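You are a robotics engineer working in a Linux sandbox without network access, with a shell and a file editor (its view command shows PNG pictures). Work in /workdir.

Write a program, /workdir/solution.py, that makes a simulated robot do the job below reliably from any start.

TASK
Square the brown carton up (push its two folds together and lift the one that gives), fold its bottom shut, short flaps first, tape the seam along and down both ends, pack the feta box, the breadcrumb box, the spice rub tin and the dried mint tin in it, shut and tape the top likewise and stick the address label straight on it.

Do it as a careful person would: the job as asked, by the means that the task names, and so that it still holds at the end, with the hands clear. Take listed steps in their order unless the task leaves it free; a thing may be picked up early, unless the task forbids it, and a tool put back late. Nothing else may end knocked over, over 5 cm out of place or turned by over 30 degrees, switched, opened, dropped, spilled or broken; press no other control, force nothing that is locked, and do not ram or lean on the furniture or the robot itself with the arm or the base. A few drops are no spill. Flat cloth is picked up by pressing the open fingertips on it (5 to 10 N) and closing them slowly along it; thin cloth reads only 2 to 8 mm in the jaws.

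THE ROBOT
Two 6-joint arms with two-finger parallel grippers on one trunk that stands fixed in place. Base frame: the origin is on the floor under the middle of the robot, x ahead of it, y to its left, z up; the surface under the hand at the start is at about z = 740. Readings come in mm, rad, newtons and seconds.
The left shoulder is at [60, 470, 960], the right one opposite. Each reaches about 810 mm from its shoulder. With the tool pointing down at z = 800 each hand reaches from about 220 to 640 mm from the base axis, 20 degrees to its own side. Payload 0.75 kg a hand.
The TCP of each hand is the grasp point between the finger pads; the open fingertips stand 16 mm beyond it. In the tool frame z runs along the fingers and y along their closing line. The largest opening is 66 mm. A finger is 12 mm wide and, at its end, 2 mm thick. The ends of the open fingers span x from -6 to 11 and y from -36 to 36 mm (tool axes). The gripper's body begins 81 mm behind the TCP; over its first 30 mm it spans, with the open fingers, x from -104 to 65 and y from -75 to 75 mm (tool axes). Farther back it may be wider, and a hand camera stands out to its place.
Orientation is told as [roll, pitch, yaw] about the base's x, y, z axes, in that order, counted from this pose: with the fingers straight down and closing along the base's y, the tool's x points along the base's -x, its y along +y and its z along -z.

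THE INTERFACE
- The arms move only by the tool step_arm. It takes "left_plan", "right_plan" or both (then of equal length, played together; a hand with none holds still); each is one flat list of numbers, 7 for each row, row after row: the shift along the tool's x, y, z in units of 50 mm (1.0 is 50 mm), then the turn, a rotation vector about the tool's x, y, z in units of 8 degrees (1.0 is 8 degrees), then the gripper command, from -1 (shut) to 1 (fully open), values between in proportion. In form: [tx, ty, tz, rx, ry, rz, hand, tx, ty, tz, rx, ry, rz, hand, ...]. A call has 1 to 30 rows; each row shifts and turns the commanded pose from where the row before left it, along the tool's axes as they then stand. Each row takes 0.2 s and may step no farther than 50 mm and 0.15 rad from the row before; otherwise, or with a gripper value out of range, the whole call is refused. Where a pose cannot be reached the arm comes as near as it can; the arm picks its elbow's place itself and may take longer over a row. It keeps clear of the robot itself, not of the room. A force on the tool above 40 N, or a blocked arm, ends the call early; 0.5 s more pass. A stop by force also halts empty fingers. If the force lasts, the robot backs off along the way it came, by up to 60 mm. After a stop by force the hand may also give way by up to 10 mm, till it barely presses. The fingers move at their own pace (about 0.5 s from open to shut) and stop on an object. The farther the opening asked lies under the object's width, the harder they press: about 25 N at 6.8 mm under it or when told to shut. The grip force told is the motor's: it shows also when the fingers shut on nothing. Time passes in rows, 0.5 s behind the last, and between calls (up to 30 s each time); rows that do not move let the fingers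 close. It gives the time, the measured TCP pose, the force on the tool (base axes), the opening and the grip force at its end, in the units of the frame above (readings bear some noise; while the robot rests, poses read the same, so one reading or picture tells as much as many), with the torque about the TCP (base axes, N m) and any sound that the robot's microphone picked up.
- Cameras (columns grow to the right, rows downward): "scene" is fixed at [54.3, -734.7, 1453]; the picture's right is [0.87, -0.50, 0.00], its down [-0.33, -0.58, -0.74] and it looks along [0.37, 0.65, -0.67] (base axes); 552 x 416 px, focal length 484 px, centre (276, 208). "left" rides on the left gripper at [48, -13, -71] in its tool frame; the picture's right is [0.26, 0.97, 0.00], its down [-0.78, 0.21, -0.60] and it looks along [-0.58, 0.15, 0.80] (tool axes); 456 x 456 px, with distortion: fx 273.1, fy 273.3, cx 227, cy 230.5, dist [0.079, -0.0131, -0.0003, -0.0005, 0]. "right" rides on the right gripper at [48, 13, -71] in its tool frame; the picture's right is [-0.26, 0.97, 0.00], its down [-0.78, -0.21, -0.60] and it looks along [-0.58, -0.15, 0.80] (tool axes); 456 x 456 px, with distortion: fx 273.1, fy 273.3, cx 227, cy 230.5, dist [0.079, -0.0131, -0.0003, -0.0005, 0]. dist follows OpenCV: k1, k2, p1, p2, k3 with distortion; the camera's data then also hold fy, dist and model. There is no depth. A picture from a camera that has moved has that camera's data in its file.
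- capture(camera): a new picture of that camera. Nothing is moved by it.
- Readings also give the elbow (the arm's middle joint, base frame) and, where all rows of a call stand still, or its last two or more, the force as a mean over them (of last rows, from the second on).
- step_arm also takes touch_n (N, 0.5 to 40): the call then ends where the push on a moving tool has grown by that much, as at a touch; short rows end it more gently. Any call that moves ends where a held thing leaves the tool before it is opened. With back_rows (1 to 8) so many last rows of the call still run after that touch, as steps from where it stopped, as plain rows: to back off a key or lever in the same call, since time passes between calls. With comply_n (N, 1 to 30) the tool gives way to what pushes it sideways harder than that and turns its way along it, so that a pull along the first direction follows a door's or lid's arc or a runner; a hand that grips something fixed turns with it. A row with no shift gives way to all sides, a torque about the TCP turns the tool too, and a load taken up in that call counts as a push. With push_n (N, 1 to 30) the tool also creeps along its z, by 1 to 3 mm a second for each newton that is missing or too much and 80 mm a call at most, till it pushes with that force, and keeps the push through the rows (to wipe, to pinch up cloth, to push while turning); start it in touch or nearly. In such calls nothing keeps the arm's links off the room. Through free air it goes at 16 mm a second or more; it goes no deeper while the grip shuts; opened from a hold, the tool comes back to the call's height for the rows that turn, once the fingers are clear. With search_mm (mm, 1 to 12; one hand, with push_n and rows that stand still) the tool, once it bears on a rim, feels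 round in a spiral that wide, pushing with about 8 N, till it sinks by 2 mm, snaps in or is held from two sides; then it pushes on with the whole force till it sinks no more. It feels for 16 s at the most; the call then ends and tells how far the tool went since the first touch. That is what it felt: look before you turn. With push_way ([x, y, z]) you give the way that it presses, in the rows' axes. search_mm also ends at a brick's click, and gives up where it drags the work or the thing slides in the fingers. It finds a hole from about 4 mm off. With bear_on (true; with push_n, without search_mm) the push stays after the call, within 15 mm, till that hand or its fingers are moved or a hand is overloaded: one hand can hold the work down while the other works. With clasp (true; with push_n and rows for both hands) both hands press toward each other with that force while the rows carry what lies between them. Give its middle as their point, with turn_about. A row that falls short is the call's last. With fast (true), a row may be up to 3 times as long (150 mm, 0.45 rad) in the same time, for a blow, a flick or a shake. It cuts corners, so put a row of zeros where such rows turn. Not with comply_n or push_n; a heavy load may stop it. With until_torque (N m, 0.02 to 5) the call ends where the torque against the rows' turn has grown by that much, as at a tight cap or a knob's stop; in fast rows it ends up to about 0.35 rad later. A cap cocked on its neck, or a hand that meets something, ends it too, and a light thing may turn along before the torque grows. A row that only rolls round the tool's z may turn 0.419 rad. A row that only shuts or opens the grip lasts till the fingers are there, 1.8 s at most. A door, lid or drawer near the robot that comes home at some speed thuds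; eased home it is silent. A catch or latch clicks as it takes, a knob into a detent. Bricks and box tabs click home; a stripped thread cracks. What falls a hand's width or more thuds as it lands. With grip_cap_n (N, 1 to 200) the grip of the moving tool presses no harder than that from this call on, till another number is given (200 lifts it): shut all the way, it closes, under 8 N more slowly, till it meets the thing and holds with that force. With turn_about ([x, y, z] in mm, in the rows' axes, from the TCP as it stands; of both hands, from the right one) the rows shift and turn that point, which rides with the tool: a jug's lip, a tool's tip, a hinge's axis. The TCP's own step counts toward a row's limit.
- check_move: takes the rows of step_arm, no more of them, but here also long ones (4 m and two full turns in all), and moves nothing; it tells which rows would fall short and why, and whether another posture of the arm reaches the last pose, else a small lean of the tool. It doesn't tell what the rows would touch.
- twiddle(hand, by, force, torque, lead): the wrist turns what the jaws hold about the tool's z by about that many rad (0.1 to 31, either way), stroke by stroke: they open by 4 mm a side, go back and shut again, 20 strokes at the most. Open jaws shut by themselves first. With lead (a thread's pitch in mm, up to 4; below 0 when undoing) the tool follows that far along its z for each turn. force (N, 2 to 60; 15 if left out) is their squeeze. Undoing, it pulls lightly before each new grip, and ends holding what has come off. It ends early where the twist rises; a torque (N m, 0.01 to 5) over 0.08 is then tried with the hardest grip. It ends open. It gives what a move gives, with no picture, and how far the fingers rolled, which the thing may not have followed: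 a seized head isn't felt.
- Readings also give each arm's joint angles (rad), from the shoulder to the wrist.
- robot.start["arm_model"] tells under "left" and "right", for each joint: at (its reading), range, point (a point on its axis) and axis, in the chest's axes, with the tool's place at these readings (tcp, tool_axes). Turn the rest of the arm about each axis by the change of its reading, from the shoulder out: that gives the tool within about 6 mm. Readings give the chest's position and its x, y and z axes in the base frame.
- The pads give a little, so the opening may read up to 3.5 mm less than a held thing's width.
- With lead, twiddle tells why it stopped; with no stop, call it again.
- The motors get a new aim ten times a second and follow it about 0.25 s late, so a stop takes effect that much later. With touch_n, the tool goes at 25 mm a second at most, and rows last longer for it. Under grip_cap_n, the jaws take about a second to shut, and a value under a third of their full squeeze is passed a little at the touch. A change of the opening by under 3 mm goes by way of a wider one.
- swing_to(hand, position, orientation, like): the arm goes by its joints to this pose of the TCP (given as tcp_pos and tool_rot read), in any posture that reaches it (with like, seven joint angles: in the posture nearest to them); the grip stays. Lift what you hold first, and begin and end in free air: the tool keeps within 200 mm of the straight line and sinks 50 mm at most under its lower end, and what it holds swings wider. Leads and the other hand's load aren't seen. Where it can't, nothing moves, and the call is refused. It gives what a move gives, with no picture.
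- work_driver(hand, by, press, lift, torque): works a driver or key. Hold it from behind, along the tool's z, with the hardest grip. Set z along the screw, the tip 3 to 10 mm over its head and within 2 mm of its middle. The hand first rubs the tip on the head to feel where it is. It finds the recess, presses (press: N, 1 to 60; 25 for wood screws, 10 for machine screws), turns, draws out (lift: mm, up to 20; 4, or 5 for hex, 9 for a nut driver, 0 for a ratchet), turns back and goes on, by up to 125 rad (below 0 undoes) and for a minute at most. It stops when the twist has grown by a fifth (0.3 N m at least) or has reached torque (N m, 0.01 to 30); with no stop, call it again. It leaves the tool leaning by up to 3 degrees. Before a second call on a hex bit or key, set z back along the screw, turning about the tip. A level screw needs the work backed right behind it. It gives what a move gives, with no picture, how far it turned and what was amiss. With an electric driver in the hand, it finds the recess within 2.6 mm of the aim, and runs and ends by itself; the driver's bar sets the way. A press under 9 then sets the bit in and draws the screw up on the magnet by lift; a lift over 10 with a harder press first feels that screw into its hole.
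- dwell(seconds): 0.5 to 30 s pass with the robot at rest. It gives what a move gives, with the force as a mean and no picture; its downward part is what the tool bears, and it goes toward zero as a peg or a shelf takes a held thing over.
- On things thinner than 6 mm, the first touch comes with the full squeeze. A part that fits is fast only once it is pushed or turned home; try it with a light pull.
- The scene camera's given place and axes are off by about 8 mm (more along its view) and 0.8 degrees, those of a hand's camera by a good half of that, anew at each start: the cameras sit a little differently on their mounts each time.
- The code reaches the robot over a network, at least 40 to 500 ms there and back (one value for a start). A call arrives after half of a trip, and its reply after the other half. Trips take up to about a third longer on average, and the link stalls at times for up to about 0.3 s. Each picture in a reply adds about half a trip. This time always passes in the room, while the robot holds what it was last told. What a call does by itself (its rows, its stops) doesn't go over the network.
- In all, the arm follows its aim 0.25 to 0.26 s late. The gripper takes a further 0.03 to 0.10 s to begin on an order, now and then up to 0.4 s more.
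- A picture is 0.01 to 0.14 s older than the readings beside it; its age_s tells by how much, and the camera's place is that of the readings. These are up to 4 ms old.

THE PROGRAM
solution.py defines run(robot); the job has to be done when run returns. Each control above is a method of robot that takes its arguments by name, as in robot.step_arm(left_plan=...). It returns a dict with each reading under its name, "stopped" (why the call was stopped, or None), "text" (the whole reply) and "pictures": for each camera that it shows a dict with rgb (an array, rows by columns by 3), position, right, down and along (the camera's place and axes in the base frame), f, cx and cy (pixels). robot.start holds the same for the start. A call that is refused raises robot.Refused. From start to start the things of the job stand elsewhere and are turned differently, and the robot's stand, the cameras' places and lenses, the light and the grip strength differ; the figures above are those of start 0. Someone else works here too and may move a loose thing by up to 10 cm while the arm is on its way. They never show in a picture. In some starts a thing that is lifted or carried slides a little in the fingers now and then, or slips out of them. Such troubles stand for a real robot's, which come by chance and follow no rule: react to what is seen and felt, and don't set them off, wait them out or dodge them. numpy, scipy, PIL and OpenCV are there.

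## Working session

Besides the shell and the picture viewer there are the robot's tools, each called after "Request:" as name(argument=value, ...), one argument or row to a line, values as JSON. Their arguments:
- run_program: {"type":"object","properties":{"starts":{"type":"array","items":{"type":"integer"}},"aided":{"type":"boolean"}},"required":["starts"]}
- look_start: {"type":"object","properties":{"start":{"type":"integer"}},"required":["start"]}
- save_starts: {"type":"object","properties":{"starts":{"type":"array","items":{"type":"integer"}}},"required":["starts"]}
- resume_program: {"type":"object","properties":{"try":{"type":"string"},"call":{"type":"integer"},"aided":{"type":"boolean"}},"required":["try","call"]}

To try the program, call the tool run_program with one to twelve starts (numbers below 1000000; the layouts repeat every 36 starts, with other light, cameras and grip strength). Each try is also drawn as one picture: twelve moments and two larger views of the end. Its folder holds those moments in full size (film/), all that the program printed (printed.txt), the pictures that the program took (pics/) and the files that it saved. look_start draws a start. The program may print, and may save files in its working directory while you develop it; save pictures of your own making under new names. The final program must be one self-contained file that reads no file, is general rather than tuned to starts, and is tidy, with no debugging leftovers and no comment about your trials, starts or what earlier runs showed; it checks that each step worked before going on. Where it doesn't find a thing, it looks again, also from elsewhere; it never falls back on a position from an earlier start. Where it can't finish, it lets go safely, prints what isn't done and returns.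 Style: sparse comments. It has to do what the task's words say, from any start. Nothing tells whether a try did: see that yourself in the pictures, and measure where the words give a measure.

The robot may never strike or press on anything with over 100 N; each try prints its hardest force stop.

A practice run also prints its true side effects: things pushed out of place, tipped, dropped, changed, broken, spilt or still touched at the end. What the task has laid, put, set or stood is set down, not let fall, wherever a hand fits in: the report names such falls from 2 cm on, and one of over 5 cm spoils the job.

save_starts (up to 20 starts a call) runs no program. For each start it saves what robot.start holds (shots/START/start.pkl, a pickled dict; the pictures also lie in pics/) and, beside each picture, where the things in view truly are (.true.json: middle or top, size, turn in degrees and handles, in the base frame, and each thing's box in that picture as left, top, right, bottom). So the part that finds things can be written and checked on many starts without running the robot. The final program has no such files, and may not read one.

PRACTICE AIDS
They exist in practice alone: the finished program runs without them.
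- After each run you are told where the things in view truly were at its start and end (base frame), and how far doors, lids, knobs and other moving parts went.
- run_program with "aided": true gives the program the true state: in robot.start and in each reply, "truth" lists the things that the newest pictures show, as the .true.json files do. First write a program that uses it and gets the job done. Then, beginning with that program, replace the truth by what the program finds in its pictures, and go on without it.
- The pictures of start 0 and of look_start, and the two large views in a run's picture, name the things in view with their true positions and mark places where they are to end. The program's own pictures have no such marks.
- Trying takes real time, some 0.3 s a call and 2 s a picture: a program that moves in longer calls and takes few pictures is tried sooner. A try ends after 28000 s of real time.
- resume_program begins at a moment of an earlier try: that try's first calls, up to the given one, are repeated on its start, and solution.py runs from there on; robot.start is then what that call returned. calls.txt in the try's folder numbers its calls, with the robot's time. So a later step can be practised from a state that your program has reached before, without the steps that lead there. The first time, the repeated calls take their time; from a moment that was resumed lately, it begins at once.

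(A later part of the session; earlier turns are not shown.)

```bash
cd /workdir && cat src/rig.py src/job.py
```

```text
class Failed(Exception):
    pass


# Degrees a joint trails its aim: per N m of weight, for friction, for friction per N m, and per N m of push.
SAG = A([0, 0.193, 0.064, 0.575, 0.047, 0])
DRAG = A([0.15, 0.49, 0.108, 0.066, 0.197, 0.18])
DRAG_LOAD = A([0, 0.082, 0.077, 0.267, 0.2, 0])
YIELD = A([0.36, 0.25, 0.22, 0.58, 0.6, 0])
ROW_TURN = math.radians(8)
SLACK = np.zeros(3)
PARKED = np.radians([15, -8, 92, 0, 96, 15])
Stop = collections.namedtuple('Stop', 'p R grip push', defaults=(None, SLACK))


def at(point, R, grip=None, push=SLACK, tip=TIP):
    """The stop that has the fingertips at the point, pushing with so many newtons."""
    return Stop(A(point, float) - R @ tip, R, grip, push)


def interpolate(last, groups, speed, turn):
    """Even steps through groups of stops that are reached together."""
    for group in groups:
        group = [b if b.grip is not None else b._replace(grip=a.grip) for a, b in zip(last, (Stop(*g) for g in group))]
        steps = [(b.p - a.p, rotvec(a.R.T @ b.R), b.push - a.push) for a, b in zip(last, group)]
        need = max(max(np.linalg.norm(d) / speed, math.degrees(np.linalg.norm(v)) / turn, np.linalg.norm(f) / 5) for d, v, f in steps)
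        n = max(1, math.ceil(need - 1e-3))
        for t in np.arange(1, n + 1) / n:
            yield [Stop(a.p + d * t, a.R @ from_rotvec(v * t), b.grip, a.push + f * t) for a, b, (d, v, f) in zip(last, group, steps)]
        last = group


def told_pose(reply, hand):
    return A(reply[hand + '_tcp_pos'], float), Rot.from_euler('xyz', reply[hand + '_tool_rot']).as_matrix() @ DOWN


class Arm:
    """Joint angles here are true ones: the readings plus the calibrated offsets."""

    def __init__(self, hand, reply):
        self.hand = hand
        self.offset, self.mount, self.stand = np.zeros(6), np.zeros(6), np.zeros(3)
        self.way, self.trim = np.zeros(6), np.zeros(6)
        self.grip, self.load, self.push = 1.0, None, SLACK
        self.held = np.zeros((0, 3))
        self.read(reply)
        self.aim = told_pose(reply, hand)
        self.goal = self.q

    def read(self, reply):
        self.reading = np.delete(A(reply[self.hand + '_joint angles'], float), 2)
        self.force = A(reply[self.hand + '_contact_force'], float)
        self.opening = reply[self.hand + '_opening']

    @property
    def q(self):
        return self.reading + self.offset

    def place(self, q):
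        p, R = chain(self.hand, q)[:2]
        return p + self.stand, R

    @property
    def pose(self):
        return self.place(self.q)

    @property
    def target(self):
        return self.place(self.goal)

    def solve(self, p, R, near=None):
        near = self.goal if near is None else near
        qs = [q for q in postures(self.hand, p - self.stand, R) if slack(q - self.offset) > 0]
        return min(qs, key=lambda q: np.abs(q - near).sum()) if qs else None

    def lead(self, q):
        p, R, P, axes = chain(self.hand, q)
        masses = [((P[1] + P[2]) / 2, 0.8, 2), ((P[2] + P[3]) / 2, 0.9, 3), (P[3] + R[:, 2] * 80, 0.9, 6)]
        if self.load is not None:
            masses.append((p + R @ self.load[1], self.load[0], 6))
        g = np.zeros(6)
        for c, m, n in masses:
            r = c - P[:n]
            g[:n] += 0.00981 * m * (r[:, 1] * axes[:n, 0] - r[:, 0] * axes[:n, 1])
        push = np.cross(axes, p + R @ TIP - P) @ self.push / 1000
        return np.radians(SAG * g + YIELD * push + self.way * (DRAG + DRAG_LOAD * np.abs(g)))

    def row(self, q, grip, push):
        step = q - self.goal
        self.way = np.clip(self.way + step / 0.001, -1, 1)
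        self.trim *= np.exp(-np.abs(step).max() / 0.5)
        self.goal, self.grip, self.push = q, grip, push
        p, R = chain(self.hand, q - self.offset + self.lead(q) + self.trim)[:2]
        p0, R0 = self.aim
        shift, turn = R0.T @ (p - p0), rotvec(R0.T @ R)
        k = min(1.0, 49.0 / (np.linalg.norm(shift) + 1e-9), 0.147 / (np.linalg.norm(turn) + 1e-9))
        self.aim = p0 + R0 @ shift * k, R0 @ from_rotvec(turn * k)
        return [*(shift * k / 50), *(turn * k / ROW_TURN), grip]

    def wait(self, rows=1):
        return [(self.goal, self.grip, self.push)] * rows

    def here(self):
        return Stop(*self.target, self.grip, self.push)

    def line(self, stops, speed=25.0, turn=6.0):
        """Rows (joints, grip, push) through the stops, at mm and degrees a row."""
        return self.rows([stop for stop, in interpolate([self.here()], [[s] for s in stops], speed, turn)])

    def rows(self, stops):
        q, rows = self.goal, []
        for stop in stops:
            q, last = self.solve(stop.p, stop.R, q), q
            if q is None or np.abs(q - last).max() > 0.7:
                raise Failed(f'the {self.hand} arm cannot reach {np.round(stop.p)}')
            rows.append((q, stop.grip, stop.push))
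        return rows

    def ease(self, q):
        """Degrees to spare before a joint's stop, a stretched elbow or a straight wrist."""
        return math.degrees(min(slack(q - self.offset), q[2] - 0.4, abs(q[4]) - 0.08))

    def follow(self, stops, start=None):
        """The easiest way through the stops, as its ease and its joint sets."""
        first = Stop(*stops[0])
        path = [first] + [s for s, in interpolate([first], [[s] for s in stops[1:]], 45, 12)]
        best = -99.0, None
        for q in postures(self.hand, first.p - self.stand, first.R) if start is None else [start]:
            qs = [q]
            for stop in path:
                q = self.solve(stop.p, stop.R, q)
                if q is None or np.abs(q - qs[-1]).max() > 0.9:
                    break
                qs.append(q)
            else:
                ease = min(map(self.ease, qs[1:]))
                if ease > best[0]:
                    best = ease, [(q, stop.grip) for q, stop in zip(qs[1:], path)]
        return best

    def swing(self, stations, speed=36.0, grip=None):
        """Rows that go by the joints through the given postures."""
        q, rows = self.goal, []
        for q1 in stations:
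            poses = [chain(self.hand, q + (q1 - q) * t)[:2] for t in np.linspace(0, 1, 7)]
            need = max(max(np.linalg.norm(a[0] - b[0]) / speed, np.linalg.norm(rotvec(a[1].T @ b[1])) / (speed / 290))
                       for a, b in zip(poses, poses[1:]))
            n = max(1, math.ceil(max(6 * need, np.abs(q1 - q).max() / 0.16)))
            rows += [(q + (q1 - q) * t, self.grip if grip is None else grip, SLACK) for t in np.arange(1, n + 1) / n]
            q = q1
        return rows

    def camera(self, shot):
        """True place and axes of the hand camera for a shot (joint readings, told place, told axes)."""
        reading, place, axes = shot
        p0, R0 = chain(self.hand, reading)[:2]
        p, R = self.place(reading + self.offset)
        return p + R @ (R0.T @ (place - p0) + self.mount[:3]), R @ from_rotvec(self.mount[3:]) @ R0.T @ axes


class Rig:
    def __init__(self, robot):
        self.robot = robot
        self.left, self.right = Arm('left', robot.start), Arm('right', robot.start)
        self.arms = {'left': self.left, 'right': self.right}
        self.reply = robot.start
        self.world = {}

    def call(self, name, **args):
        reply = getattr(self.robot, name)(**args)
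        if 'left_tcp_pos' in reply:
            self.reply = reply
            for arm in self.arms.values():
                arm.read(reply)
        return reply

    def play(self, plans, rest=0, **options):
        """Runs {arm: rows} together; returns why it stopped, or None."""
        n = max(len(rows) for rows in plans.values()) + rest
        for start in range(0, n, 30):
            args = {}
            for arm, rows in plans.items():
                part = [rows[min(i, len(rows) - 1)] for i in range(start, min(start + 30, n))]
                args[arm.hand + '_plan'] = [float(x) for row in part for x in arm.row(*row)]
            stopped = self.call('step_arm', **args, **options)['stopped']
            if stopped:
                for arm in plans:
                    arm.aim, arm.goal, arm.push = told_pose(self.reply, arm.hand), arm.q, SLACK
                return stopped
        return None

    def swing_to(self, arm, q):
        """A move through free air that also fixes where the robot's aim lies."""
        arm.way, arm.trim, arm.goal, arm.push = np.sign(q - arm.goal), np.zeros(6), q, SLACK
        told = q - arm.offset + arm.lead(q)
        arm.aim = p, R = chain(arm.hand, told)[:2]
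        self.call('swing_to', hand=arm.hand, position=p.tolist(), like=np.insert(told, 2, 0).tolist(),
                  orientation=Rot.from_matrix(R @ DOWN).as_euler('xyz').tolist())

    def go(self, arm, *points, speed=25.0, turn=6.0, rest=0, **options):
        return self.play({arm: arm.line(points, speed, turn)}, rest, **options)

    def both(self, pairs, speed=25.0, turn=6.0, rest=0, **options):
        """Takes the hands together through pairs of stops (left, right)."""
        left, right = zip(*interpolate([self.left.here(), self.right.here()], pairs, speed, turn))
        return self.play({self.left: self.left.rows(left), self.right: self.right.rows(right)}, rest, **options)

    def room(self, arm, way, but=()):
        """Least clearance along a way of (joints, grip) from the table, the things and the other arm."""
        other = self.right if arm is self.left else self.left
        boxes = [box for name, parts in self.world.items() if name not in but for box in parts]
        if 'arm' not in but:
            boxes += arm_shape(other, other.goal, other.grip)[0]
        points = np.vstack([arm_shape(arm, q, arm.grip if grip is None else grip)[1] for q, grip, *_ in way])
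        return min(clearance(points, boxes), 1e3 if 'table' in but else points[:, 2].min() - TABLE)

    def choose(self, arm, options, but=('carton', 'table', 'arm'), enough=12.0):
        """The first of the {option: stops} with ease and room to spare, else the best; and its first posture."""
        best = -99.0, None, None
        for option, stops in options.items():
            score, way = arm.follow(stops)
            if way and score > best[0]:
                score = min(score, self.room(arm, way, but))
                if score > best[0]:
                    best = score, option, way[0][0]
            if best[0] >= enough:
                break
        if best[0] < -6:
            raise Failed(f'the {arm.hand} arm finds no room to work')
        return best[1:]

    def travel(self, arm, q, grip=None, speed=36.0):
        """Goes to a posture by the joints, over whatever is in the way."""
        def raised(q, by):
            p, R = arm.place(q)
            inward = unit((shoulder(arm.hand) - p) * [1, 1, 0])
            ups = (arm.solve(p + EZ * by + inward * k, R, q) for k in (0, 40, 90))
            return [up for up in ups if up is not None and np.abs(up - q).max() < 1.2][:1]

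        grip = arm.grip if grip is None else grip
        need = min(25.0, self.room(arm, [(arm.goal, arm.grip)]) - 3, self.room(arm, [(q, grip)]) - 3)
        best = -1e3, None
        for a, b, parked in ((0, 0, 0), (0, 90, 0), (90, 0, 0), (90, 90, 0), (180, 180, 0), (0, 0, 1), (120, 120, 1)):
            route = (raised(arm.goal, a) if a else []) + [PARKED] * parked + (raised(q, b) if b else []) + [q]
            rows = arm.swing(route, speed, grip)
            room = self.room(arm, rows[::2])
            best = max(best, (room, rows), key=lambda pair: pair[0])
            if room >= need:
                break
        if best[0] < min(need, 0) - 5:
            raise Failed(f'the {arm.hand} arm finds no free way')
        self.play({arm: best[1]})

    def settle(self, *arms, tolerance=1.2):
        """Trims the aim until the free hands stand where they should."""
        for _ in range(3):
            off = [a for a in arms if np.linalg.norm(a.pose[0] - a.target[0]) > tolerance]
            if not off:
                return
            for arm in off:
                miss = arm.goal - arm.q
                back = (miss * arm.way < 0) & (np.abs(miss) > 0.0015)
                arm.trim += np.where(back, 0.3, 1.0) * miss
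                arm.way = np.where(back, np.sign(miss), arm.way)
            self.play({arm: arm.wait() for arm in off})

    def fingers(self, arm, opening, rest=1, **options):
        return self.play({arm: [(arm.goal, grip_for(opening), arm.push)]}, rest, **options)

    def look(self, arm):
        view = View(self.call('capture', camera=arm.hand)['pictures'][arm.hand])
        view.arm, view.shot = arm, (arm.reading, view.p, view.R)
        view.p, view.R = arm.camera(view.shot)
        return view


def grip_for(opening):
    return float(np.clip(opening / 33.0 - 1, -1, 1))


def camera_frame(hand):
    s = SIDE[hand]
    right = unit([-0.26 * s, 0.97, 0])
    along = A([-0.58, -0.15 * s, 0.80])
    along = unit(along - right * (along @ right))
    return A([48.0, 13.0 * s, -71.0]), np.column_stack([right, np.cross(along, right), along])


def gaze(hand, eye, target, ahead):
    """Tool pose with the camera at eye, looking at target, the picture's bottom toward ahead."""
    place, axes = camera_frame(hand)
    along = unit(A(target, float) - A(eye, float))
    right = unit(np.cross(A(ahead, float), along))
    R = np.column_stack([right, np.cross(along, right), along]) @ axes.T
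    return A(eye, float) - R @ place, R
MID = A([3.75, 0.0, 15.5])
UNDER = A([9.0, 0.0, 15.5])
SHUT = -1.0
RIM = {'lying': 0.0, 'bottom': 177.5, 'top': 100.5}
LID = 8.0


class Carton:
    """x runs along the seam to the right, y across it, z up from the short flaps' creases."""

    def __init__(self, centre, turn, side):
        self.centre, self.turn, self.side = A([centre[0], centre[1], TABLE]), turn, side
        self.e, self.n = heading(turn), heading(turn + 90)
        self.axes = rot(EZ, turn)

    def at(self, x, y, z):
        return self.centre + self.axes @ A([x, y, z + RIM[self.side]])

    def boxes(self, above=85.0, wide=167.0):
        shape = span((-119, 119), (-wide / 2, wide / 2), (0, RIM[self.side] + above))
        return [shape.moved(self.centre, self.axes)]


def flap_point(angle, radius, off):
    """Inward and upward from the crease to a point outside a flap that is folded in by the angle; and the way to push."""
    s, c = math.sin(math.radians(angle)), math.cos(math.radians(angle))
    return radius * s - off * c, radius * c + off * s, (c, -s)


def clasp_and_turn(rig, path, lift, drop):
    """Carries the carton between the hands by its end walls along (centre, turn, roll, right hand's tilt)."""
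    left, right = rig.left, rig.right

    def left_stop(frame, option, gap=0.0, force=10.0):
        e = heading(frame[1])
        return at(frame[0] - e * (118.5 + gap), lean(option[0], heading(option[1])), SHUT, e * force, MID)

    def right_stop(frame, option, gap=0.0, force=10.0):
        e = heading(frame[1])
        R = rot(e, frame[2]) @ lean(90 - frame[3], -e, option)
        return at(frame[0] + e * (118.5 + gap), R, grip_for(62), -e * force, MID)

    def above(frame, by):
        return (frame[0] + EZ * by, *frame[1:])

    keys = [path[0], above(path[0], lift), *path[1:-1], above(path[-1], drop), above(path[-1], 10)]
    frames = [tuple(x + (y - x) * t for x, y in zip(a, b)) for a, b in zip(keys, keys[1:])
              for t in np.linspace(0, 1, 2 + int(max(abs(b[1] - a[1]), abs(b[2] - a[2])) / 9))[1:]]
    picks = {}
    for arm, stop, options in ((left, left_stop, [(k, h) for k in (62, 70, 54) for h in (-80, -48, -90, -38)]),
                               (right, right_stop, (0, 180))):
        ways = {o: [stop(above(path[0], 50), o, 30, 0), stop(path[0], o, 15, 0), *[stop(f, o) for f in frames],
                    stop(path[-1], o, 25, 0)] for o in options}
        picks[arm], q = rig.choose(arm, ways, ('carton', 'arm'))
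        rig.travel(arm, q, ways[picks[arm]][0].grip)

    def pair(frame, gap=0.0, force=10.0):
        return left_stop(frame, picks[left], gap, force), right_stop(frame, picks[right], gap, force)

    rig.both([pair(path[0], 15, 0)], 20)
    rig.settle(left, right, tolerance=2.5)
    rig.both([pair(path[0], 0, 2), pair(path[0])], 5)
    rig.both([pair(f) for f in frames], 15)
    end = above(path[-1], -2)
    rig.both([pair(end), pair(end), pair(end, 0, 0), pair(path[-1], 14, 0)], 4)
    rig.both([pair(above(path[-1], 30), 35, 0)])


def stand_up(rig, tube, goal):
    start, end = tube.centre + EZ * 83.5, goal.at(0, 0, -46.5)
    middle = (start + end) / 2 * [1, 1, 0] + EZ * (TABLE + 195)
    clasp_and_turn(rig, [(start, tube.turn, 0, 28), (middle, (tube.turn + goal.turn) / 2, -60, 0), (end, goal.turn, -90, -20)], 90, 30)
    rig.world['carton'] = goal.boxes()


def fold_short_flaps(rig, box):
    """Leaves the right flap creased flat and the left hand pinning the left one, and the carton with it."""
    left, right = rig.left, rig.right

    def left_stop(option, angle, off=4.0, force=0.0):
        inward, up, _ = flap_point(angle, np.interp(angle, [0, 100], [55, 38]), off)
        return at(box.at(inward - 115, 25, up), lean(option[0], heading(box.turn + option[1])), SHUT, -EZ * force, UNDER)

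    def right_stop(angle, off=4.0, force=0.0):
        inward, up, (a, b) = flap_point(angle, np.interp(angle, [0, 100, 155], [55, 40, 32]), off)
        R = lean(np.interp(angle, [0, 90, 155], [42, 34, 12]), -box.e)
        return at(box.at(115 - inward, 0, up), R, SHUT, (EZ * b - box.e * a) * force, UNDER)

    ways = {(k, h): [left_stop((k, h), 0, 45), left_stop((k, h), 50), left_stop((k, h), 112)]
            for k in (58, 64) for h in (0, 10, -10, 20, -20, -30)}
    pick, q = rig.choose(left, ways)
    rig.travel(left, q, SHUT)
    rig.travel(right, rig.choose(right, {0: [right_stop(0, 45), right_stop(155)]})[1], SHUT)
    rig.both([(left_stop(pick, 0, 18), right_stop(0, 18))], 15)
    rig.settle(left, right, tolerance=2.0)
    rig.both([(left_stop(pick, a), right_stop(a)) for a in range(0, 101, 10)], 10)
    rig.go(left, left_stop(pick, 110, force=15), speed=4)
    rig.go(right, *[right_stop(a, force=5) for a in range(105, 156, 10)], speed=10)
    rig.call('dwell', seconds=7)
    rig.go(right, *[right_stop(a, 6) for a in range(145, 70, -10)], speed=8)
    rig.go(right, Stop(right.target[0] + EZ * 50 + box.e * 50, right.target[1]))


def fold_long_flaps(rig, box, start=0):
    """One hand pins the carton while the other folds; leaves the left hand holding both flaps down."""
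    left, right = rig.left, rig.right

    def stop(side, R, x, angle, off=0.0, force=None):
        outside = np.interp(angle, [-60, 0, 90], [10, 5, 3.5]) + off
        inward, up, (a, b) = flap_point(angle, np.interp(angle, [-60, 0, 90], [80, 68, 56]), outside)
        force = np.interp(angle, [start, start + 25, 90], [0, 4, 5]) if force is None else force
        return at(box.at(x, side * (80 - inward), up + 4.3), R, SHUT, (EZ * b - side * box.n * a) * force, A([6, 0, 15.5]))

    def arc(side, R, x):
        ready = stop(side, R, x, start, 28, 0)
        return [ready._replace(p=ready.p + EZ * 45), ready] + [stop(side, R, x, a) for a in range(start, 91, 10)]

    near = lean(48, heading(box.turn + 163))
    rig.travel(right, rig.choose(right, {0: arc(-1, near, -45)})[1], SHUT)
    rig.go(right, *arc(-1, near, -45), stop(-1, near, -45, 90, force=16), speed=11)
    p, R = left.target
    rig.go(left, Stop(p + EZ * 14, R), Stop(p + EZ * 25 - box.e * 30, R), Stop(p + EZ * 60 - box.e * 80, R), speed=12)
    tools = {(k, h): lean(k, heading(box.turn + h)) for k in (56, 62, 68) for h in (-14, -4, -24, -34, 4)}
    pick, q = rig.choose(left, {o: arc(1, R, -55) for o, R in tools.items()})
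    rig.world['carton'] = box.boxes(LID) + [span((-115, 115), (78, 85 - 80 * math.sin(math.radians(start))), (0, 85)).moved(box.at(0, 0, 0), box.axes)]
    rig.travel(left, q, SHUT)
    rig.go(left, *arc(1, tools[pick], -55), speed=11)
    rig.call('dwell', seconds=5)
    rig.both([(stop(1, tools[pick], -55, a, 5, 0), stop(-1, near, -45, a, 5, 0)) for a in range(88, 40, -9)], 9)
    rig.both([tuple(Stop(arm.target[0] + EZ * 40 + box.e * s, arm.target[1]) for arm, s in ((left, -20), (right, 90)))])
    rig.world['carton'] = box.boxes(55)


def hold_seam(rig, box):
    left = rig.left
    ways = {(k, h): [at(box.at(-58, 0, z), lean(k, heading(box.turn + h)), 1.0, tip=UNDER) for z in (85, LID)]
            for k in (54, 60) for h in (0, 8, -8, 16, -16, -25)}
    pick, q = rig.choose(left, ways)
    rig.travel(left, q, 1.0)
    rig.settle(left, tolerance=2.0)
    down = ways[pick][1]
    rig.go(left, down._replace(push=-EZ * 10), down._replace(push=-EZ * 22), speed=9)
    rig.world['carton'] = box.boxes(LID)


ROLLER = A([141.0, -47.5, 0.0])
HOLD = A([-54.0, -16.5, -3.0])
DROOP = 57.0
GUN_SHAPE = [span((-18, 89), (-43, 63), (-29, 29)), span((-153, -18), (-28, -5), (-17, 17)), span((89, 153), (-60, -5), (-29, 29))]


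def gun_grip(slant):
    """The tool's axes in the gun's, the camera toward the roller."""
    return tool_axes([math.sin(math.radians(slant)), 0, -math.cos(math.radians(slant))], y=-EY)


def gun_lift(gun, slant, hang):
    """The hand as it raises the handle and the gun hangs from it by so many degrees, its nose on the table."""
    centre, axes = gun
    nose = A([150.0, HOLD[1], -29.0])
    return Stop(centre + axes @ (nose + rot(EY, hang) @ (HOLD - nose)), axes @ gun_grip(slant))


def take_gun(rig, gun):
    right = rig.right

    def way(slant):
        p, R = gun_lift(gun, slant, 0)[:2]
        up = [gun_lift(gun, slant, a) for a in np.linspace(0, DROOP - slant, 5)[1:]]
        return [Stop(p + EZ * 90, R, 0.7), Stop(p + EZ * 35, R), Stop(p, R), *up, Stop(up[-1].p + EZ * 60, R)]

    slant, q = rig.choose(right, {k: way(k) for k in (35, 25, 40, 12, 0)}, ('gun', 'table'))
    stops = way(slant)
    rig.travel(right, q, 0.7)
    rig.go(right, stops[1])
    rig.settle(right)
    rig.go(right, stops[2], speed=10)
    rig.settle(right)
    rig.fingers(right, 0)
    if not 15 < right.opening < 28:
        raise Failed('the tape gun is not in the hand')
    G = gun_grip(DROOP)
    right.load = 0.45, G.T @ (A([20, 0, 0]) - HOLD)
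    rig.go(right, *stops[3:], speed=10, rest=2)
    right.held = (np.vstack([box.edges(25) for box in GUN_SHAPE]) - HOLD) @ G
    del rig.world['gun']
    return slant


def roller_at(box, x, z, lean_deg, along=0.0, up=0.0):
    """The stop that has the roller at x, z over the lid, the handle leaning ahead, pushing along the run and up."""
    ahead, g = -box.e, math.radians(lean_deg)
    down, side = -EZ * math.cos(g) - ahead * math.sin(g), np.cross(EZ, ahead)
    axes = np.column_stack([down, np.cross(side, down), side])
    return Stop(box.at(x, 0, LID + z) + axes @ (HOLD - ROLLER), axes @ gun_grip(DROOP), None, ahead * along + EZ * up)
```

```bash
cd /workdir && cat src/calib.py src/dev.py hdr.py dry.py exp17.py lib.py
```

```text
ERROR_SPREAD = np.r_[np.radians([1.2, 0.4, 0.5, 2.5, 1.5, 3.0]), [4.0] * 3, np.radians([0.45] * 3), [1.0, 1.0, 2.0]]


def finger_mask(view):
    """255 where the open fingers leave the picture free."""
    dark = (cv2.blur(view.rgb, (3, 3)).max(2) < 75).astype(np.uint8)
    dark[:150] = 0
    dark = cv2.morphologyEx(dark, cv2.MORPH_OPEN, np.ones((9, 9)))
    _, parts = cv2.connectedComponents(dark)
    border = np.unique(np.r_[parts[:, 0], parts[:, -1], parts[-1]])
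    return np.where(np.isin(parts, border[border > 0]), 0, 255).astype(np.uint8)


TOPS = {'blue': 784.0, 'yellow': 788.0, 'red': 786.0, 'green': 790.0, 'white': 815.0}


def colours(view):
    hue, sat, val = cv2.split(cv2.cvtColor(cv2.blur(view.rgb, (2, 2)), cv2.COLOR_RGB2HSV).astype(int))
    lit = val > 50
    return {'white': (sat < 45) & (val > 170),
            'blue': lit & (hue > 98) & (hue < 125) & (sat > 80),
            'yellow': lit & (hue >= 20) & (hue < 32) & (sat > 150),
            'red': lit & ((hue < 6) | (hue > 172)) & (sat > 110),
            'green': lit & (hue > 45) & (hue < 85) & (sat > 70)}


def level_features(view):
    """SIFT features of the picture as laid onto the level of the goods."""
    scale, level, corner = 0.9, 775.0, A([220.0, -700.0])
    grid = np.stack(np.meshgrid(np.arange(620), np.arange(1330)), -1) * scale + corner
    P = np.dstack([grid, np.full(grid.shape[:2], level)])
    uv = view.project(P).astype(np.float32)
    flat = cv2.remap(cv2.cvtColor(view.rgb, cv2.COLOR_RGB2GRAY), uv, None, cv2.INTER_CUBIC)
    free = cv2.remap(finger_mask(view), uv, None, cv2.INTER_NEAREST)
    free[((P - view.p) @ view.R[:, 2] < 50) | (np.linalg.norm(P - view.p, axis=2) > 620)] = 0
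    keys, codes = cv2.SIFT_create(1500, contrastThreshold=0.015).detectAndCompute(flat, cv2.erode(free, np.ones((17, 17))))
    if len(keys) < 10:
        return None
    xy = A([k.pt for k in keys]) * scale + corner
    rays = (np.column_stack([xy, np.full(len(xy), level)]) - view.p) @ view.R
    at = np.clip(view.project(np.column_stack([xy, np.full(len(xy), level)])).astype(int), 0, view.w - 1)
    height = np.full(len(xy), np.nan)
    for name, mask in colours(view).items():
        if name in TOPS:
            height[cv2.blur(mask.astype(np.float32), (15, 15))[at[:, 1], at[:, 0]] > 0.35] = TOPS[name]
    return dict(xy=xy, height=height, seen=rays[:, :2] / rays[:, 2:], codes=codes, angle=A([k.angle for k in keys]))


def feature_tracks(features):
    parent = {}

    def root(a):
        while parent.setdefault(a, a) != a:
            a = parent[a]
        return a

    matcher = cv2.BFMatcher()
    for i, a in enumerate(features):
        for j, b in enumerate(features[:i]):
            if a is None or b is None:
                continue
            pairs = A([(m.queryIdx, m.trainIdx) for m, n in matcher.knnMatch(a['codes'], b['codes'], 2)
                       if m.distance < 0.75 * n.distance], int).reshape(-1, 2)
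            near = np.linalg.norm(a['xy'][pairs[:, 0]] - b['xy'][pairs[:, 1]], axis=1) < 120
            upright = np.abs((a['angle'][pairs[:, 0]] - b['angle'][pairs[:, 1]] + 180) % 360 - 180) < 25
            pairs = pairs[near & upright]
            if len(pairs) < 12:
                continue
            _, good = cv2.findEssentialMat(a['seen'][pairs[:, 0]], b['seen'][pairs[:, 1]], np.eye(3), cv2.RANSAC, 0.99, 0.004)
            if good is not None and good.sum() >= 10:
                for m, n in pairs[good.ravel() > 0]:
                    parent[root((i, m))] = root((j, n))
    groups = {}
    for key in list(parent):
        groups.setdefault(root(key), []).append(key)
    return [g for g in groups.values() if len({i for i, _ in g}) == len(g) > 1]


def camera_jacobian(view):
    """How the camera's place and turn change with the arm's 15 errors."""
    _, R, P, axes = chain(view.arm.hand, view.shot[0] + view.arm.offset)
    J = np.zeros((6, 15))
    J[:3, :6], J[3:, :6] = np.cross(axes, view.p - view.arm.stand - P).T, axes.T
    J[:3, 6:9] = J[3:, 9:12] = R
    J[:3, 12:] = np.eye(3)
    return J


def adjust(arms, views, features):
    """Fits joint offsets and camera mounts to the features; returns the errors' covariance."""
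    tracks = feature_tracks(features)
    if len(tracks) < 30:
        return np.diag(np.tile(ERROR_SPREAD, 2) ** 2)
    cam = A([i for g in tracks for i, _ in g])
    point = A([k for k, g in enumerate(tracks) for _ in g])
    seen = A([features[i]['seen'][m] for g in tracks for i, m in g])
    X = A([[*np.mean([features[i]['xy'][m] for i, m in g], 0), 770.0] for g in tracks])
    height = A([np.median([features[i]['height'][m] for i, m in g]) for g in tracks])
    prior = np.tile(ERROR_SPREAD, 2) ** -2.0
    for scale in (30, 20, 10, 6, 4, 3, 2, 1.5, 1, 1, 0.7, 0.7, 0.6, 0.6):
        JV = np.zeros((len(views), 6, 30))
        for k, view in enumerate(views):
            first = 15 * arms.index(view.arm)
            JV[k, :, first:first + 15] = camera_jacobian(view)
        R, w = A([v.R for v in views])[cam], X[point] - A([v.p for v in views])[cam]
        Y = np.einsum('nij,ni->nj', R, w)
        Y[:, 2] = np.maximum(Y[:, 2], 30)
        miss = (Y[:, :2] / Y[:, 2:] - seen) * 273
        JX = np.zeros((len(cam), 2, 3))
        JX[:, 0, 0] = JX[:, 1, 1] = 1 / Y[:, 2]
        JX[:, :, 2] = -Y[:, :2] / Y[:, 2:] ** 2
        weight = 2 / np.sqrt(1 + (miss ** 2).sum(1) / scale ** 2)
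        JX = 273 * weight[:, None, None] * JX @ R.transpose(0, 2, 1)
        JE = np.concatenate([-JX, np.cross(JX, w[:, None])], 2) @ JV[cam]
        miss *= weight[:, None]
        V, W, g = np.tile(np.eye(3) * 1e-4, (len(X), 1, 1)), np.zeros((len(X), 30, 3)), np.zeros((len(X), 3))
        np.add.at(V, point, JX.transpose(0, 2, 1) @ JX)
        np.add.at(W, point, JE.transpose(0, 2, 1) @ JX)
        np.add.at(g, point, np.einsum('nij,ni->nj', JX, miss))
        if scale < 3:
            above = np.nan_to_num(X[:, 2] - height, nan=1e3)
            firm = 1.5 / (1 + (above / (3 * scale)) ** 2) ** 2
            V[:, 2, 2] += firm
            g[:, 2] += firm * above
        Vi = np.linalg.inv(V)
        errors = np.concatenate([np.r_[a.offset, a.mount, a.stand] for a in arms])
        H = np.einsum('nia,nib->ab', JE, JE) - np.einsum('nak,nbk->ab', W @ Vi, W) + np.diag(prior)
        step = -np.linalg.solve(H, np.einsum('nia,ni->a', JE, miss) - np.einsum('nak,nk->a', W @ Vi, g) + prior * errors)
        X -= np.einsum('nij,nj->ni', Vi, g + np.einsum('nak,a->nk', W, step))
        for arm, e in zip(arms, (errors + step).reshape(2, 15)):
            arm.goal = arm.goal + e[:6] - arm.offset
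            arm.offset, arm.mount, arm.stand = e[:6], e[6:12], e[12:]
        for view in views:
            view.p, view.R = view.arm.camera(view.shot)
    return np.linalg.inv(H)


SURVEY = {'left': [[36, 42, 50, 27, 95, 50], [19, 11, 94, 38, 62, 94], [43, 15, 95, 27, 37, 122],
                   [30, -31, 143, 61, 26, 66], [13, 35, 68, 44, 108, -9], [75, 0, 112, -40, 88, -19]],
          'right': [[27, 37, 57, 52, 84, 67], [39, 17, 79, 23, 47, 136], [62, 50, 33, 2, 63, 136],
                    [58, 23, 90, 44, 25, 50], [58, 38, 48, -25, 73, -81], [72, 45, 46, -34, 111, -21]]}


def calibrate(rig):
    """The hands look at the table from many postures; that tells where they truly are."""
    views = []
    rig.swing_to(rig.right, PARKED)
    rig.swing_to(rig.left, np.radians(SURVEY['left'][0]))
    for arm in (rig.left, rig.right):
        for k, posture in enumerate(SURVEY[arm.hand]):
            plans = {arm: arm.swing([np.radians(posture)], speed=42)}
            if k == 0 and arm is rig.right:
                plans[rig.left] = rig.left.swing([PARKED], speed=42)
                plans[arm] = arm.wait(4) + plans[arm]
            rig.play(plans, rest=1)
            views.append(rig.look(arm))
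    spread = adjust([rig.left, rig.right], views, [level_features(v) for v in views])
    rig.spread = spread
    return views
import pickle, time, os, sys, traceback
np.set_printoptions(suppress=True, linewidth=170, precision=2)
class DevRig(Rig):
    def __init__(s, robot, resume=None):
        Rig.__init__(s, robot); s.n = 0; s.log = []; s.views = []; s.mem = {}; s.truth = {}
        s.note(robot.start)
        if resume:
            st = pickle.load(open(resume, 'rb')); s.n = st['n']; s.mem = st['mem']; s.world = {k: [Box(*b) for b in v] for k, v in st.get('world', {}).items()}
            for h in SIDE: s.arms[h].__dict__.update(st[h])
    def note(s, o):
        for t in o.get('truth') or []: s.truth[t['name']] = t
    def call(s, name, **kw):
        s.n += 1
        o = Rig.call(s, name, **kw); s.note(o)
        s.log.append((s.n, name, kw, {k: v for k, v in o.items() if k != 'pictures'}, {h: dict(a.__dict__) for h, a in s.arms.items()}))
        if o.get('stopped'): print(s.n, 'STOP', o['stopped'][:160])
        for k in o:
            if 'sound' in k or 'heard' in k: print(s.n, 'SOUND', o[k])
        return o
    obstacles = {}; checks = False
    def play(s, plans, rest=0, **o):
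        if s.checks:
            n = max(map(len, plans.values())); worst = {}
            for i in sorted({*range(0, n, 2), n-1}):
                S = {}
                for a in s.arms.values():
                    q, g = plans[a][min(i, len(plans[a])-1)][:2] if a in plans else (a.goal, a.grip); S[a.hand] = arm_shape(a, q, g)
                    if a not in plans: continue
                    D = {k: clearance(S[a.hand][1], b) for k, b in s.world.items() if k != 'carton'}; D['table'] = S[a.hand][1][:, 2].min()-TABLE
                    D['lim'] = math.degrees(slack(q))*1.5; D['reach'] = 605-np.linalg.norm(chain(a.hand, q)[2][3]-shoulder(a.hand)); D['sing'] = abs(math.degrees(q[4]))
                    for k, d in D.items(): worst[a.hand[0]+':'+k] = min(worst.get(a.hand[0]+':'+k, (1e3, 0)), (round(d), i))
                worst['hands'] = min(worst.get('hands', (1e3, 0)), (round(clearance(S['left'][1], S['right'][0])), i))
            W = [f'{k}={d}@{i}' for k, (d, i) in worst.items() if d < 10]
            if W: print('CHK', s.n+1, f'n={n}', sys._getframe(2).f_code.co_name, *W, file=sys.stderr)
        return Rig.play(s, plans, rest, **o)
    def furnish(s, T):
        s.obstacles = {n.split()[0]: [Box(t['centre'], rot(EZ, t['yaw']), t['size'])] for n, t in T.items() if 'size' in t and 'centre' in t and 'carton' not in n and 'gun' not in n}
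        t = T.get('red tape gun')
        if t: s.obstacles['gun'] = [b.moved(A(t['centre'], float), rot(EZ, t['yaw'])) for b in (span((-18, 89), (-43, 63), (-29, 29)), span((-153, -18), (-27, -6), (-17, 17)), span((89, 153), (-60, 0), (-29, 29)))]
    def look(s, arm):
        v = Rig.look(s, arm); s.keep(v, arm.hand); return v
    def keep(s, v, cam):
        s.views.append(dict(n=s.n, cam=cam, view={k: x for k, x in v.__dict__.items() if k != 'arm'}, truth=s.log[-1][3].get('truth'), arms={h: dict(a.__dict__) for h, a in s.arms.items()}))
    def scene(s):
        v = View(s.call('capture', camera='scene')['pictures']['scene']); s.keep(v, 'scene'); return v
    def mark(s, tag):
        pickle.dump(dict(n=s.n, mem=s.mem, world={k: [(b.centre, b.axes, b.half*2) for b in v] for k, v in s.world.items()}, **{h: a.__dict__ for h, a in s.arms.items()}), open(f'ck_{tag}.pkl', 'wb')); print('MARK', tag, s.n)
    def show(s, tag='', *arms):
        for a in arms or s.arms.values():
            p, R = a.pose; g, G = a.target
            print(s.n, tag, a.hand[0], p.round(0), 'err', (p-g).round(1), np.degrees(rotvec(R @ G.T)).round(1), 'F', a.force.round(0), 'op', a.opening)
    def angles(s, tag=''):
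        T = {t['name']: t for t in s.log[-1][3].get('truth') or []}
        c = T.get('brown carton')
        print(s.n, tag, (c['centre'], c['yaw'], c['tilt']) if c else '-', ' '.join(''.join(w[:2] if i == 0 else w[0] for i, w in enumerate(n.split()[2:]))+f"={t['now']:.0f}" for n, t in sorted(T.items()) if 'now' in t))
    def save(s):
        pickle.dump(dict(log=s.log, views=s.views), open('log.pkl', 'wb'))
def run(robot):
    rig = DevRig(robot, globals().get('RESUME'))
    try: experiment(rig)
    except Exception: traceback.print_exc(file=sys.stdout, limit=-3)
    finally: rig.save()
def teller(rig):
    L,Rr=rig.left,rig.right
    def tell(tag,look=None):
        rig.look(look) if look else rig.scene()
        TT={t['name']:t for t in rig.log[-1][3]['truth']}; T={n[13:]:t for n,t in TT.items() if 'brown carton' in n}; g=TT.get('red tape gun'); p,R=Rr.pose
        w=rig.mem.get('side','bottom'); pose=true_box(rig)
        print(rig.n,tag,*[f"{n[0]}={t['now']:.0f}" for n,t in sorted(T.items()) if 'now' in t and w in n],pose and (pose[0].round(),round(pose[1],1)),'e',(L.pose[0]-L.target[0]).round(0),(Rr.pose[0]-Rr.target[0]).round(0),*([(gun_grip(DROOP)@R.T@(A(c)-p)+HOLD).round() for c in (g['centre'],g['handles'][0])] if g and Rr.grip<0 and np.linalg.norm(g['centre']-p)<100 else []))
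    return tell
def true_box(rig):
    T={t['name'][13:]:t for t in rig.log[-1][3].get('truth') or [] if 'brown carton' in t['name']}
    for a,b in (('left','right'),('front','back')):
        for w in ('bottom','top'):
            if f'{a} {w} flap' in T and f'{b} {w} flap' in T:
                p,q=A(T[f'{a} {w} flap']['pivot']),A(T[f'{b} {w} flap']['pivot']); return (p+q)[:2]/2,(bearing(q-p)-(a=='front')*90+135)%180-135
def world_from_truth(rig):
    T=rig.mem['T']
    rig.world={n.split()[0]:[Box(t['centre'],rot(EZ,t['yaw']),t['size'])] for n,t in T.items() if 'size' in t and 'centre' in t and 'carton' not in n and 'gun' not in n}
    t=T['red tape gun']; gun=A(t['centre']),rot(EZ,t['yaw']); rig.world['gun']=[b.moved(*gun) for b in GUN_SHAPE]; return gun
def placed(rig,box):
    p=true_box(rig)
    return box if rig.checks or not p else Carton(p[0],p[1],box.side)
"""Kinematic dry run of a dev solution.py (from its RESUME checkpoint)."""
import pickle, os, sys, io, contextlib, numpy as np
GG={}; exec(compile(open('/workdir/solution.py').read(),'solution.py','exec'),GG); globals().update({k:v for k,v in GG.items() if not k.startswith('__')})
ck=GG['RESUME']; n=pickle.load(open(ck,'rb'))['n']; L=pickle.load(open(os.path.dirname(ck)+'/log.pkl','rb'))['log']
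last=[e for e in L if e[0]<=n][-1][3]; last=dict(last)
for e in L:
    if e[0]<=n and 'left_tcp_pos' in e[3]: last.update(e[3])
pic=pickle.load(open('/workdir/shots/0/start.pkl','rb'))['pictures']
class Fake:
    start=last; rows=0
    def reply(s):
        o=dict(last); o['stopped']=None; o['truth']=list(rig.truth.values())
        for h,a in rig.arms.items():
            q=a.goal-a.offset; o[h+'_joint angles']=np.insert(q,2,0).tolist(); p,R=chain(h,q)[:2]
            o[h+'_tcp_pos']=p.tolist(); o[h+'_tool_rot']=Rot.from_matrix(R@DOWN).as_euler('xyz').tolist(); o[h+'_opening']=33*(a.grip+1)
        return o
    def step_arm(s,**k): s.rows+=max(len(v)//7 for n,v in k.items() if n.endswith('plan'))+4; return s.reply()
    def swing_to(s,**k): return s.reply()
    def dwell(s,**k): return s.reply()
    def capture(s,camera): o=s.reply(); o['pictures']={camera:pic[camera]}; return o
os.chdir('/tmp'); robot=Fake(); rig=DevRig(robot,ck); rig.truth={**rig.mem.get('T',{}),**rig.truth}
out=io.StringIO(); rig.checks=True
try:
    with contextlib.redirect_stdout(out): GG['experiment'](rig)
    print('dry ok',rig.n,'calls',round(robot.rows*.2),'s')
except Exception:
    import traceback; traceback.print_exc(limit=-4,file=sys.stdout); sys.exit(1)
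if '-v' in sys.argv: print(out.getvalue())
RESUME='/workdir/runs/027_start25/ck_square.pkl'
def experiment(rig):
    L,Rr=rig.left,rig.right; tell=teller(rig); gun=world_from_truth(rig)
    rig.swing_to(Rr,Rr.goal)
    tube=Carton([418,-238],-88,'lying'); rig.world['carton']=tube.boxes(167,262)
    box=Carton([420,-235],-45,'bottom'); stand_up(rig,tube,box); tell('stands'); box=placed(rig,box); rig.mem['box']=(box.centre,box.turn,box.side); rig.mark('stands')
    fold_short_flaps(rig,box); tell('short'); rig.mark('short')
    fold_long_flaps(rig,box); tell('long'); box=placed(rig,box); rig.mem['box']=(box.centre,box.turn,box.side); rig.mark('long')
    hold_seam(rig,box); tell('held'); rig.mark('held')
    rig.mem['slant']=take_gun(rig,gun); tell('gun',Rr)
    way=[roller_at(box,175,-10,3),roller_at(box,150,-38,3),roller_at(box,130,12,5),roller_at(box,-115,12,48),roller_at(box,-131,-78,53),roller_at(box,-131,-78,25)]
    rig.travel(Rr,rig.choose(Rr,{0:way})[1],speed=24); rig.go(Rr,way[1]); rig.settle(Rr); tell('wall'); rig.mark('wall')
import os, pickle, sys
for f in ('base','cam','body','rig','calib','see','job'):
    if os.path.exists(f'/workdir/src/{f}.py'): exec(compile(open(f'/workdir/src/{f}.py').read(),f'/workdir/src/{f}.py','exec'))
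from mont import mont
np.set_printoptions(suppress=True, linewidth=170, precision=2)
import glob
def rundir(run): return sorted(glob.glob(f'/workdir/runs/{run}*'))[0]
def mkarm(d):
    a=Arm.__new__(Arm); a.stand=np.zeros(3); a.__dict__.update(d); return a
def loadrun(run):
    L=pickle.load(open(rundir(run)+'/log.pkl','rb')); V=[]; last=L['log'][-1][4]
    arms={h:mkarm(last[h]) for h in SIDE}
    for e in L['views']:
        v=View.__new__(View); v.__dict__.update(e['view']); v.n=e['n']; v.cam=e['cam']; v.truth={t['name']:t for t in e['truth'] or []}; v.arms={h:mkarm(e['arms'][h]) for h in SIDE}
        for h in SIDE: v.arms[h].offset=arms[h].offset; v.arms[h].stand=arms[h].stand
        if v.cam!='scene': v.arm=arms[v.cam]; v.p,v.R=v.arm.camera(v.shot)
        V.append(v)
    return L['log'],V,arms
def bgr(v): return cv2.cvtColor(v.rgb,cv2.COLOR_RGB2BGR)
def draw(im,v,P,col=(0,255,0),closed=True,k=1):
    P=A(P,float); Q=np.vstack([np.linspace(a,b,8) for a,b in zip(P,np.roll(P,-1,0))][:None if closed else -1])
    if (((Q-v.p)@v.R[:,2])<10).any(): return
    cv2.polylines(im,[(((v.project(Q)+.5)*k-.5)*16).astype(np.int32)],False,col,1,cv2.LINE_AA,4)
def outline(t):
    s=A(t['size']); c=A(t['centre'])
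    if 'tin' in t['name']: a=np.linspace(0,2*np.pi,24); P=np.column_stack([np.cos(a)*s[0]/2,np.sin(a)*s[0]/2,np.full(24,s[2]/2)])
    else: P=A([[-1,-1,1],[1,-1,1],[1,1,1],[-1,1,1]])*s/2
    return P@rot(EZ,t['yaw']).T+c
def flat_outline(T):
    t=T['brown carton']; return A([[-115,-131,10],[275,-131,10],[275,131,10],[-115,131,10]])@rot(EZ,t['yaw']).T+t['centre']
def upright(im,v): return im if v.cam=='scene' else cv2.rotate(im,cv2.ROTATE_180)
def sheet(run,out='v/a.png',cols=4,scale=.8,ns=None):
    log,V,arms=loadrun(run); V=[v for v in V if ns is None or v.n in ns]
    mont([upright(bgr(v),v) for v in V],out,cols,scale,[f'{v.n} {v.cam}' for v in V])
```

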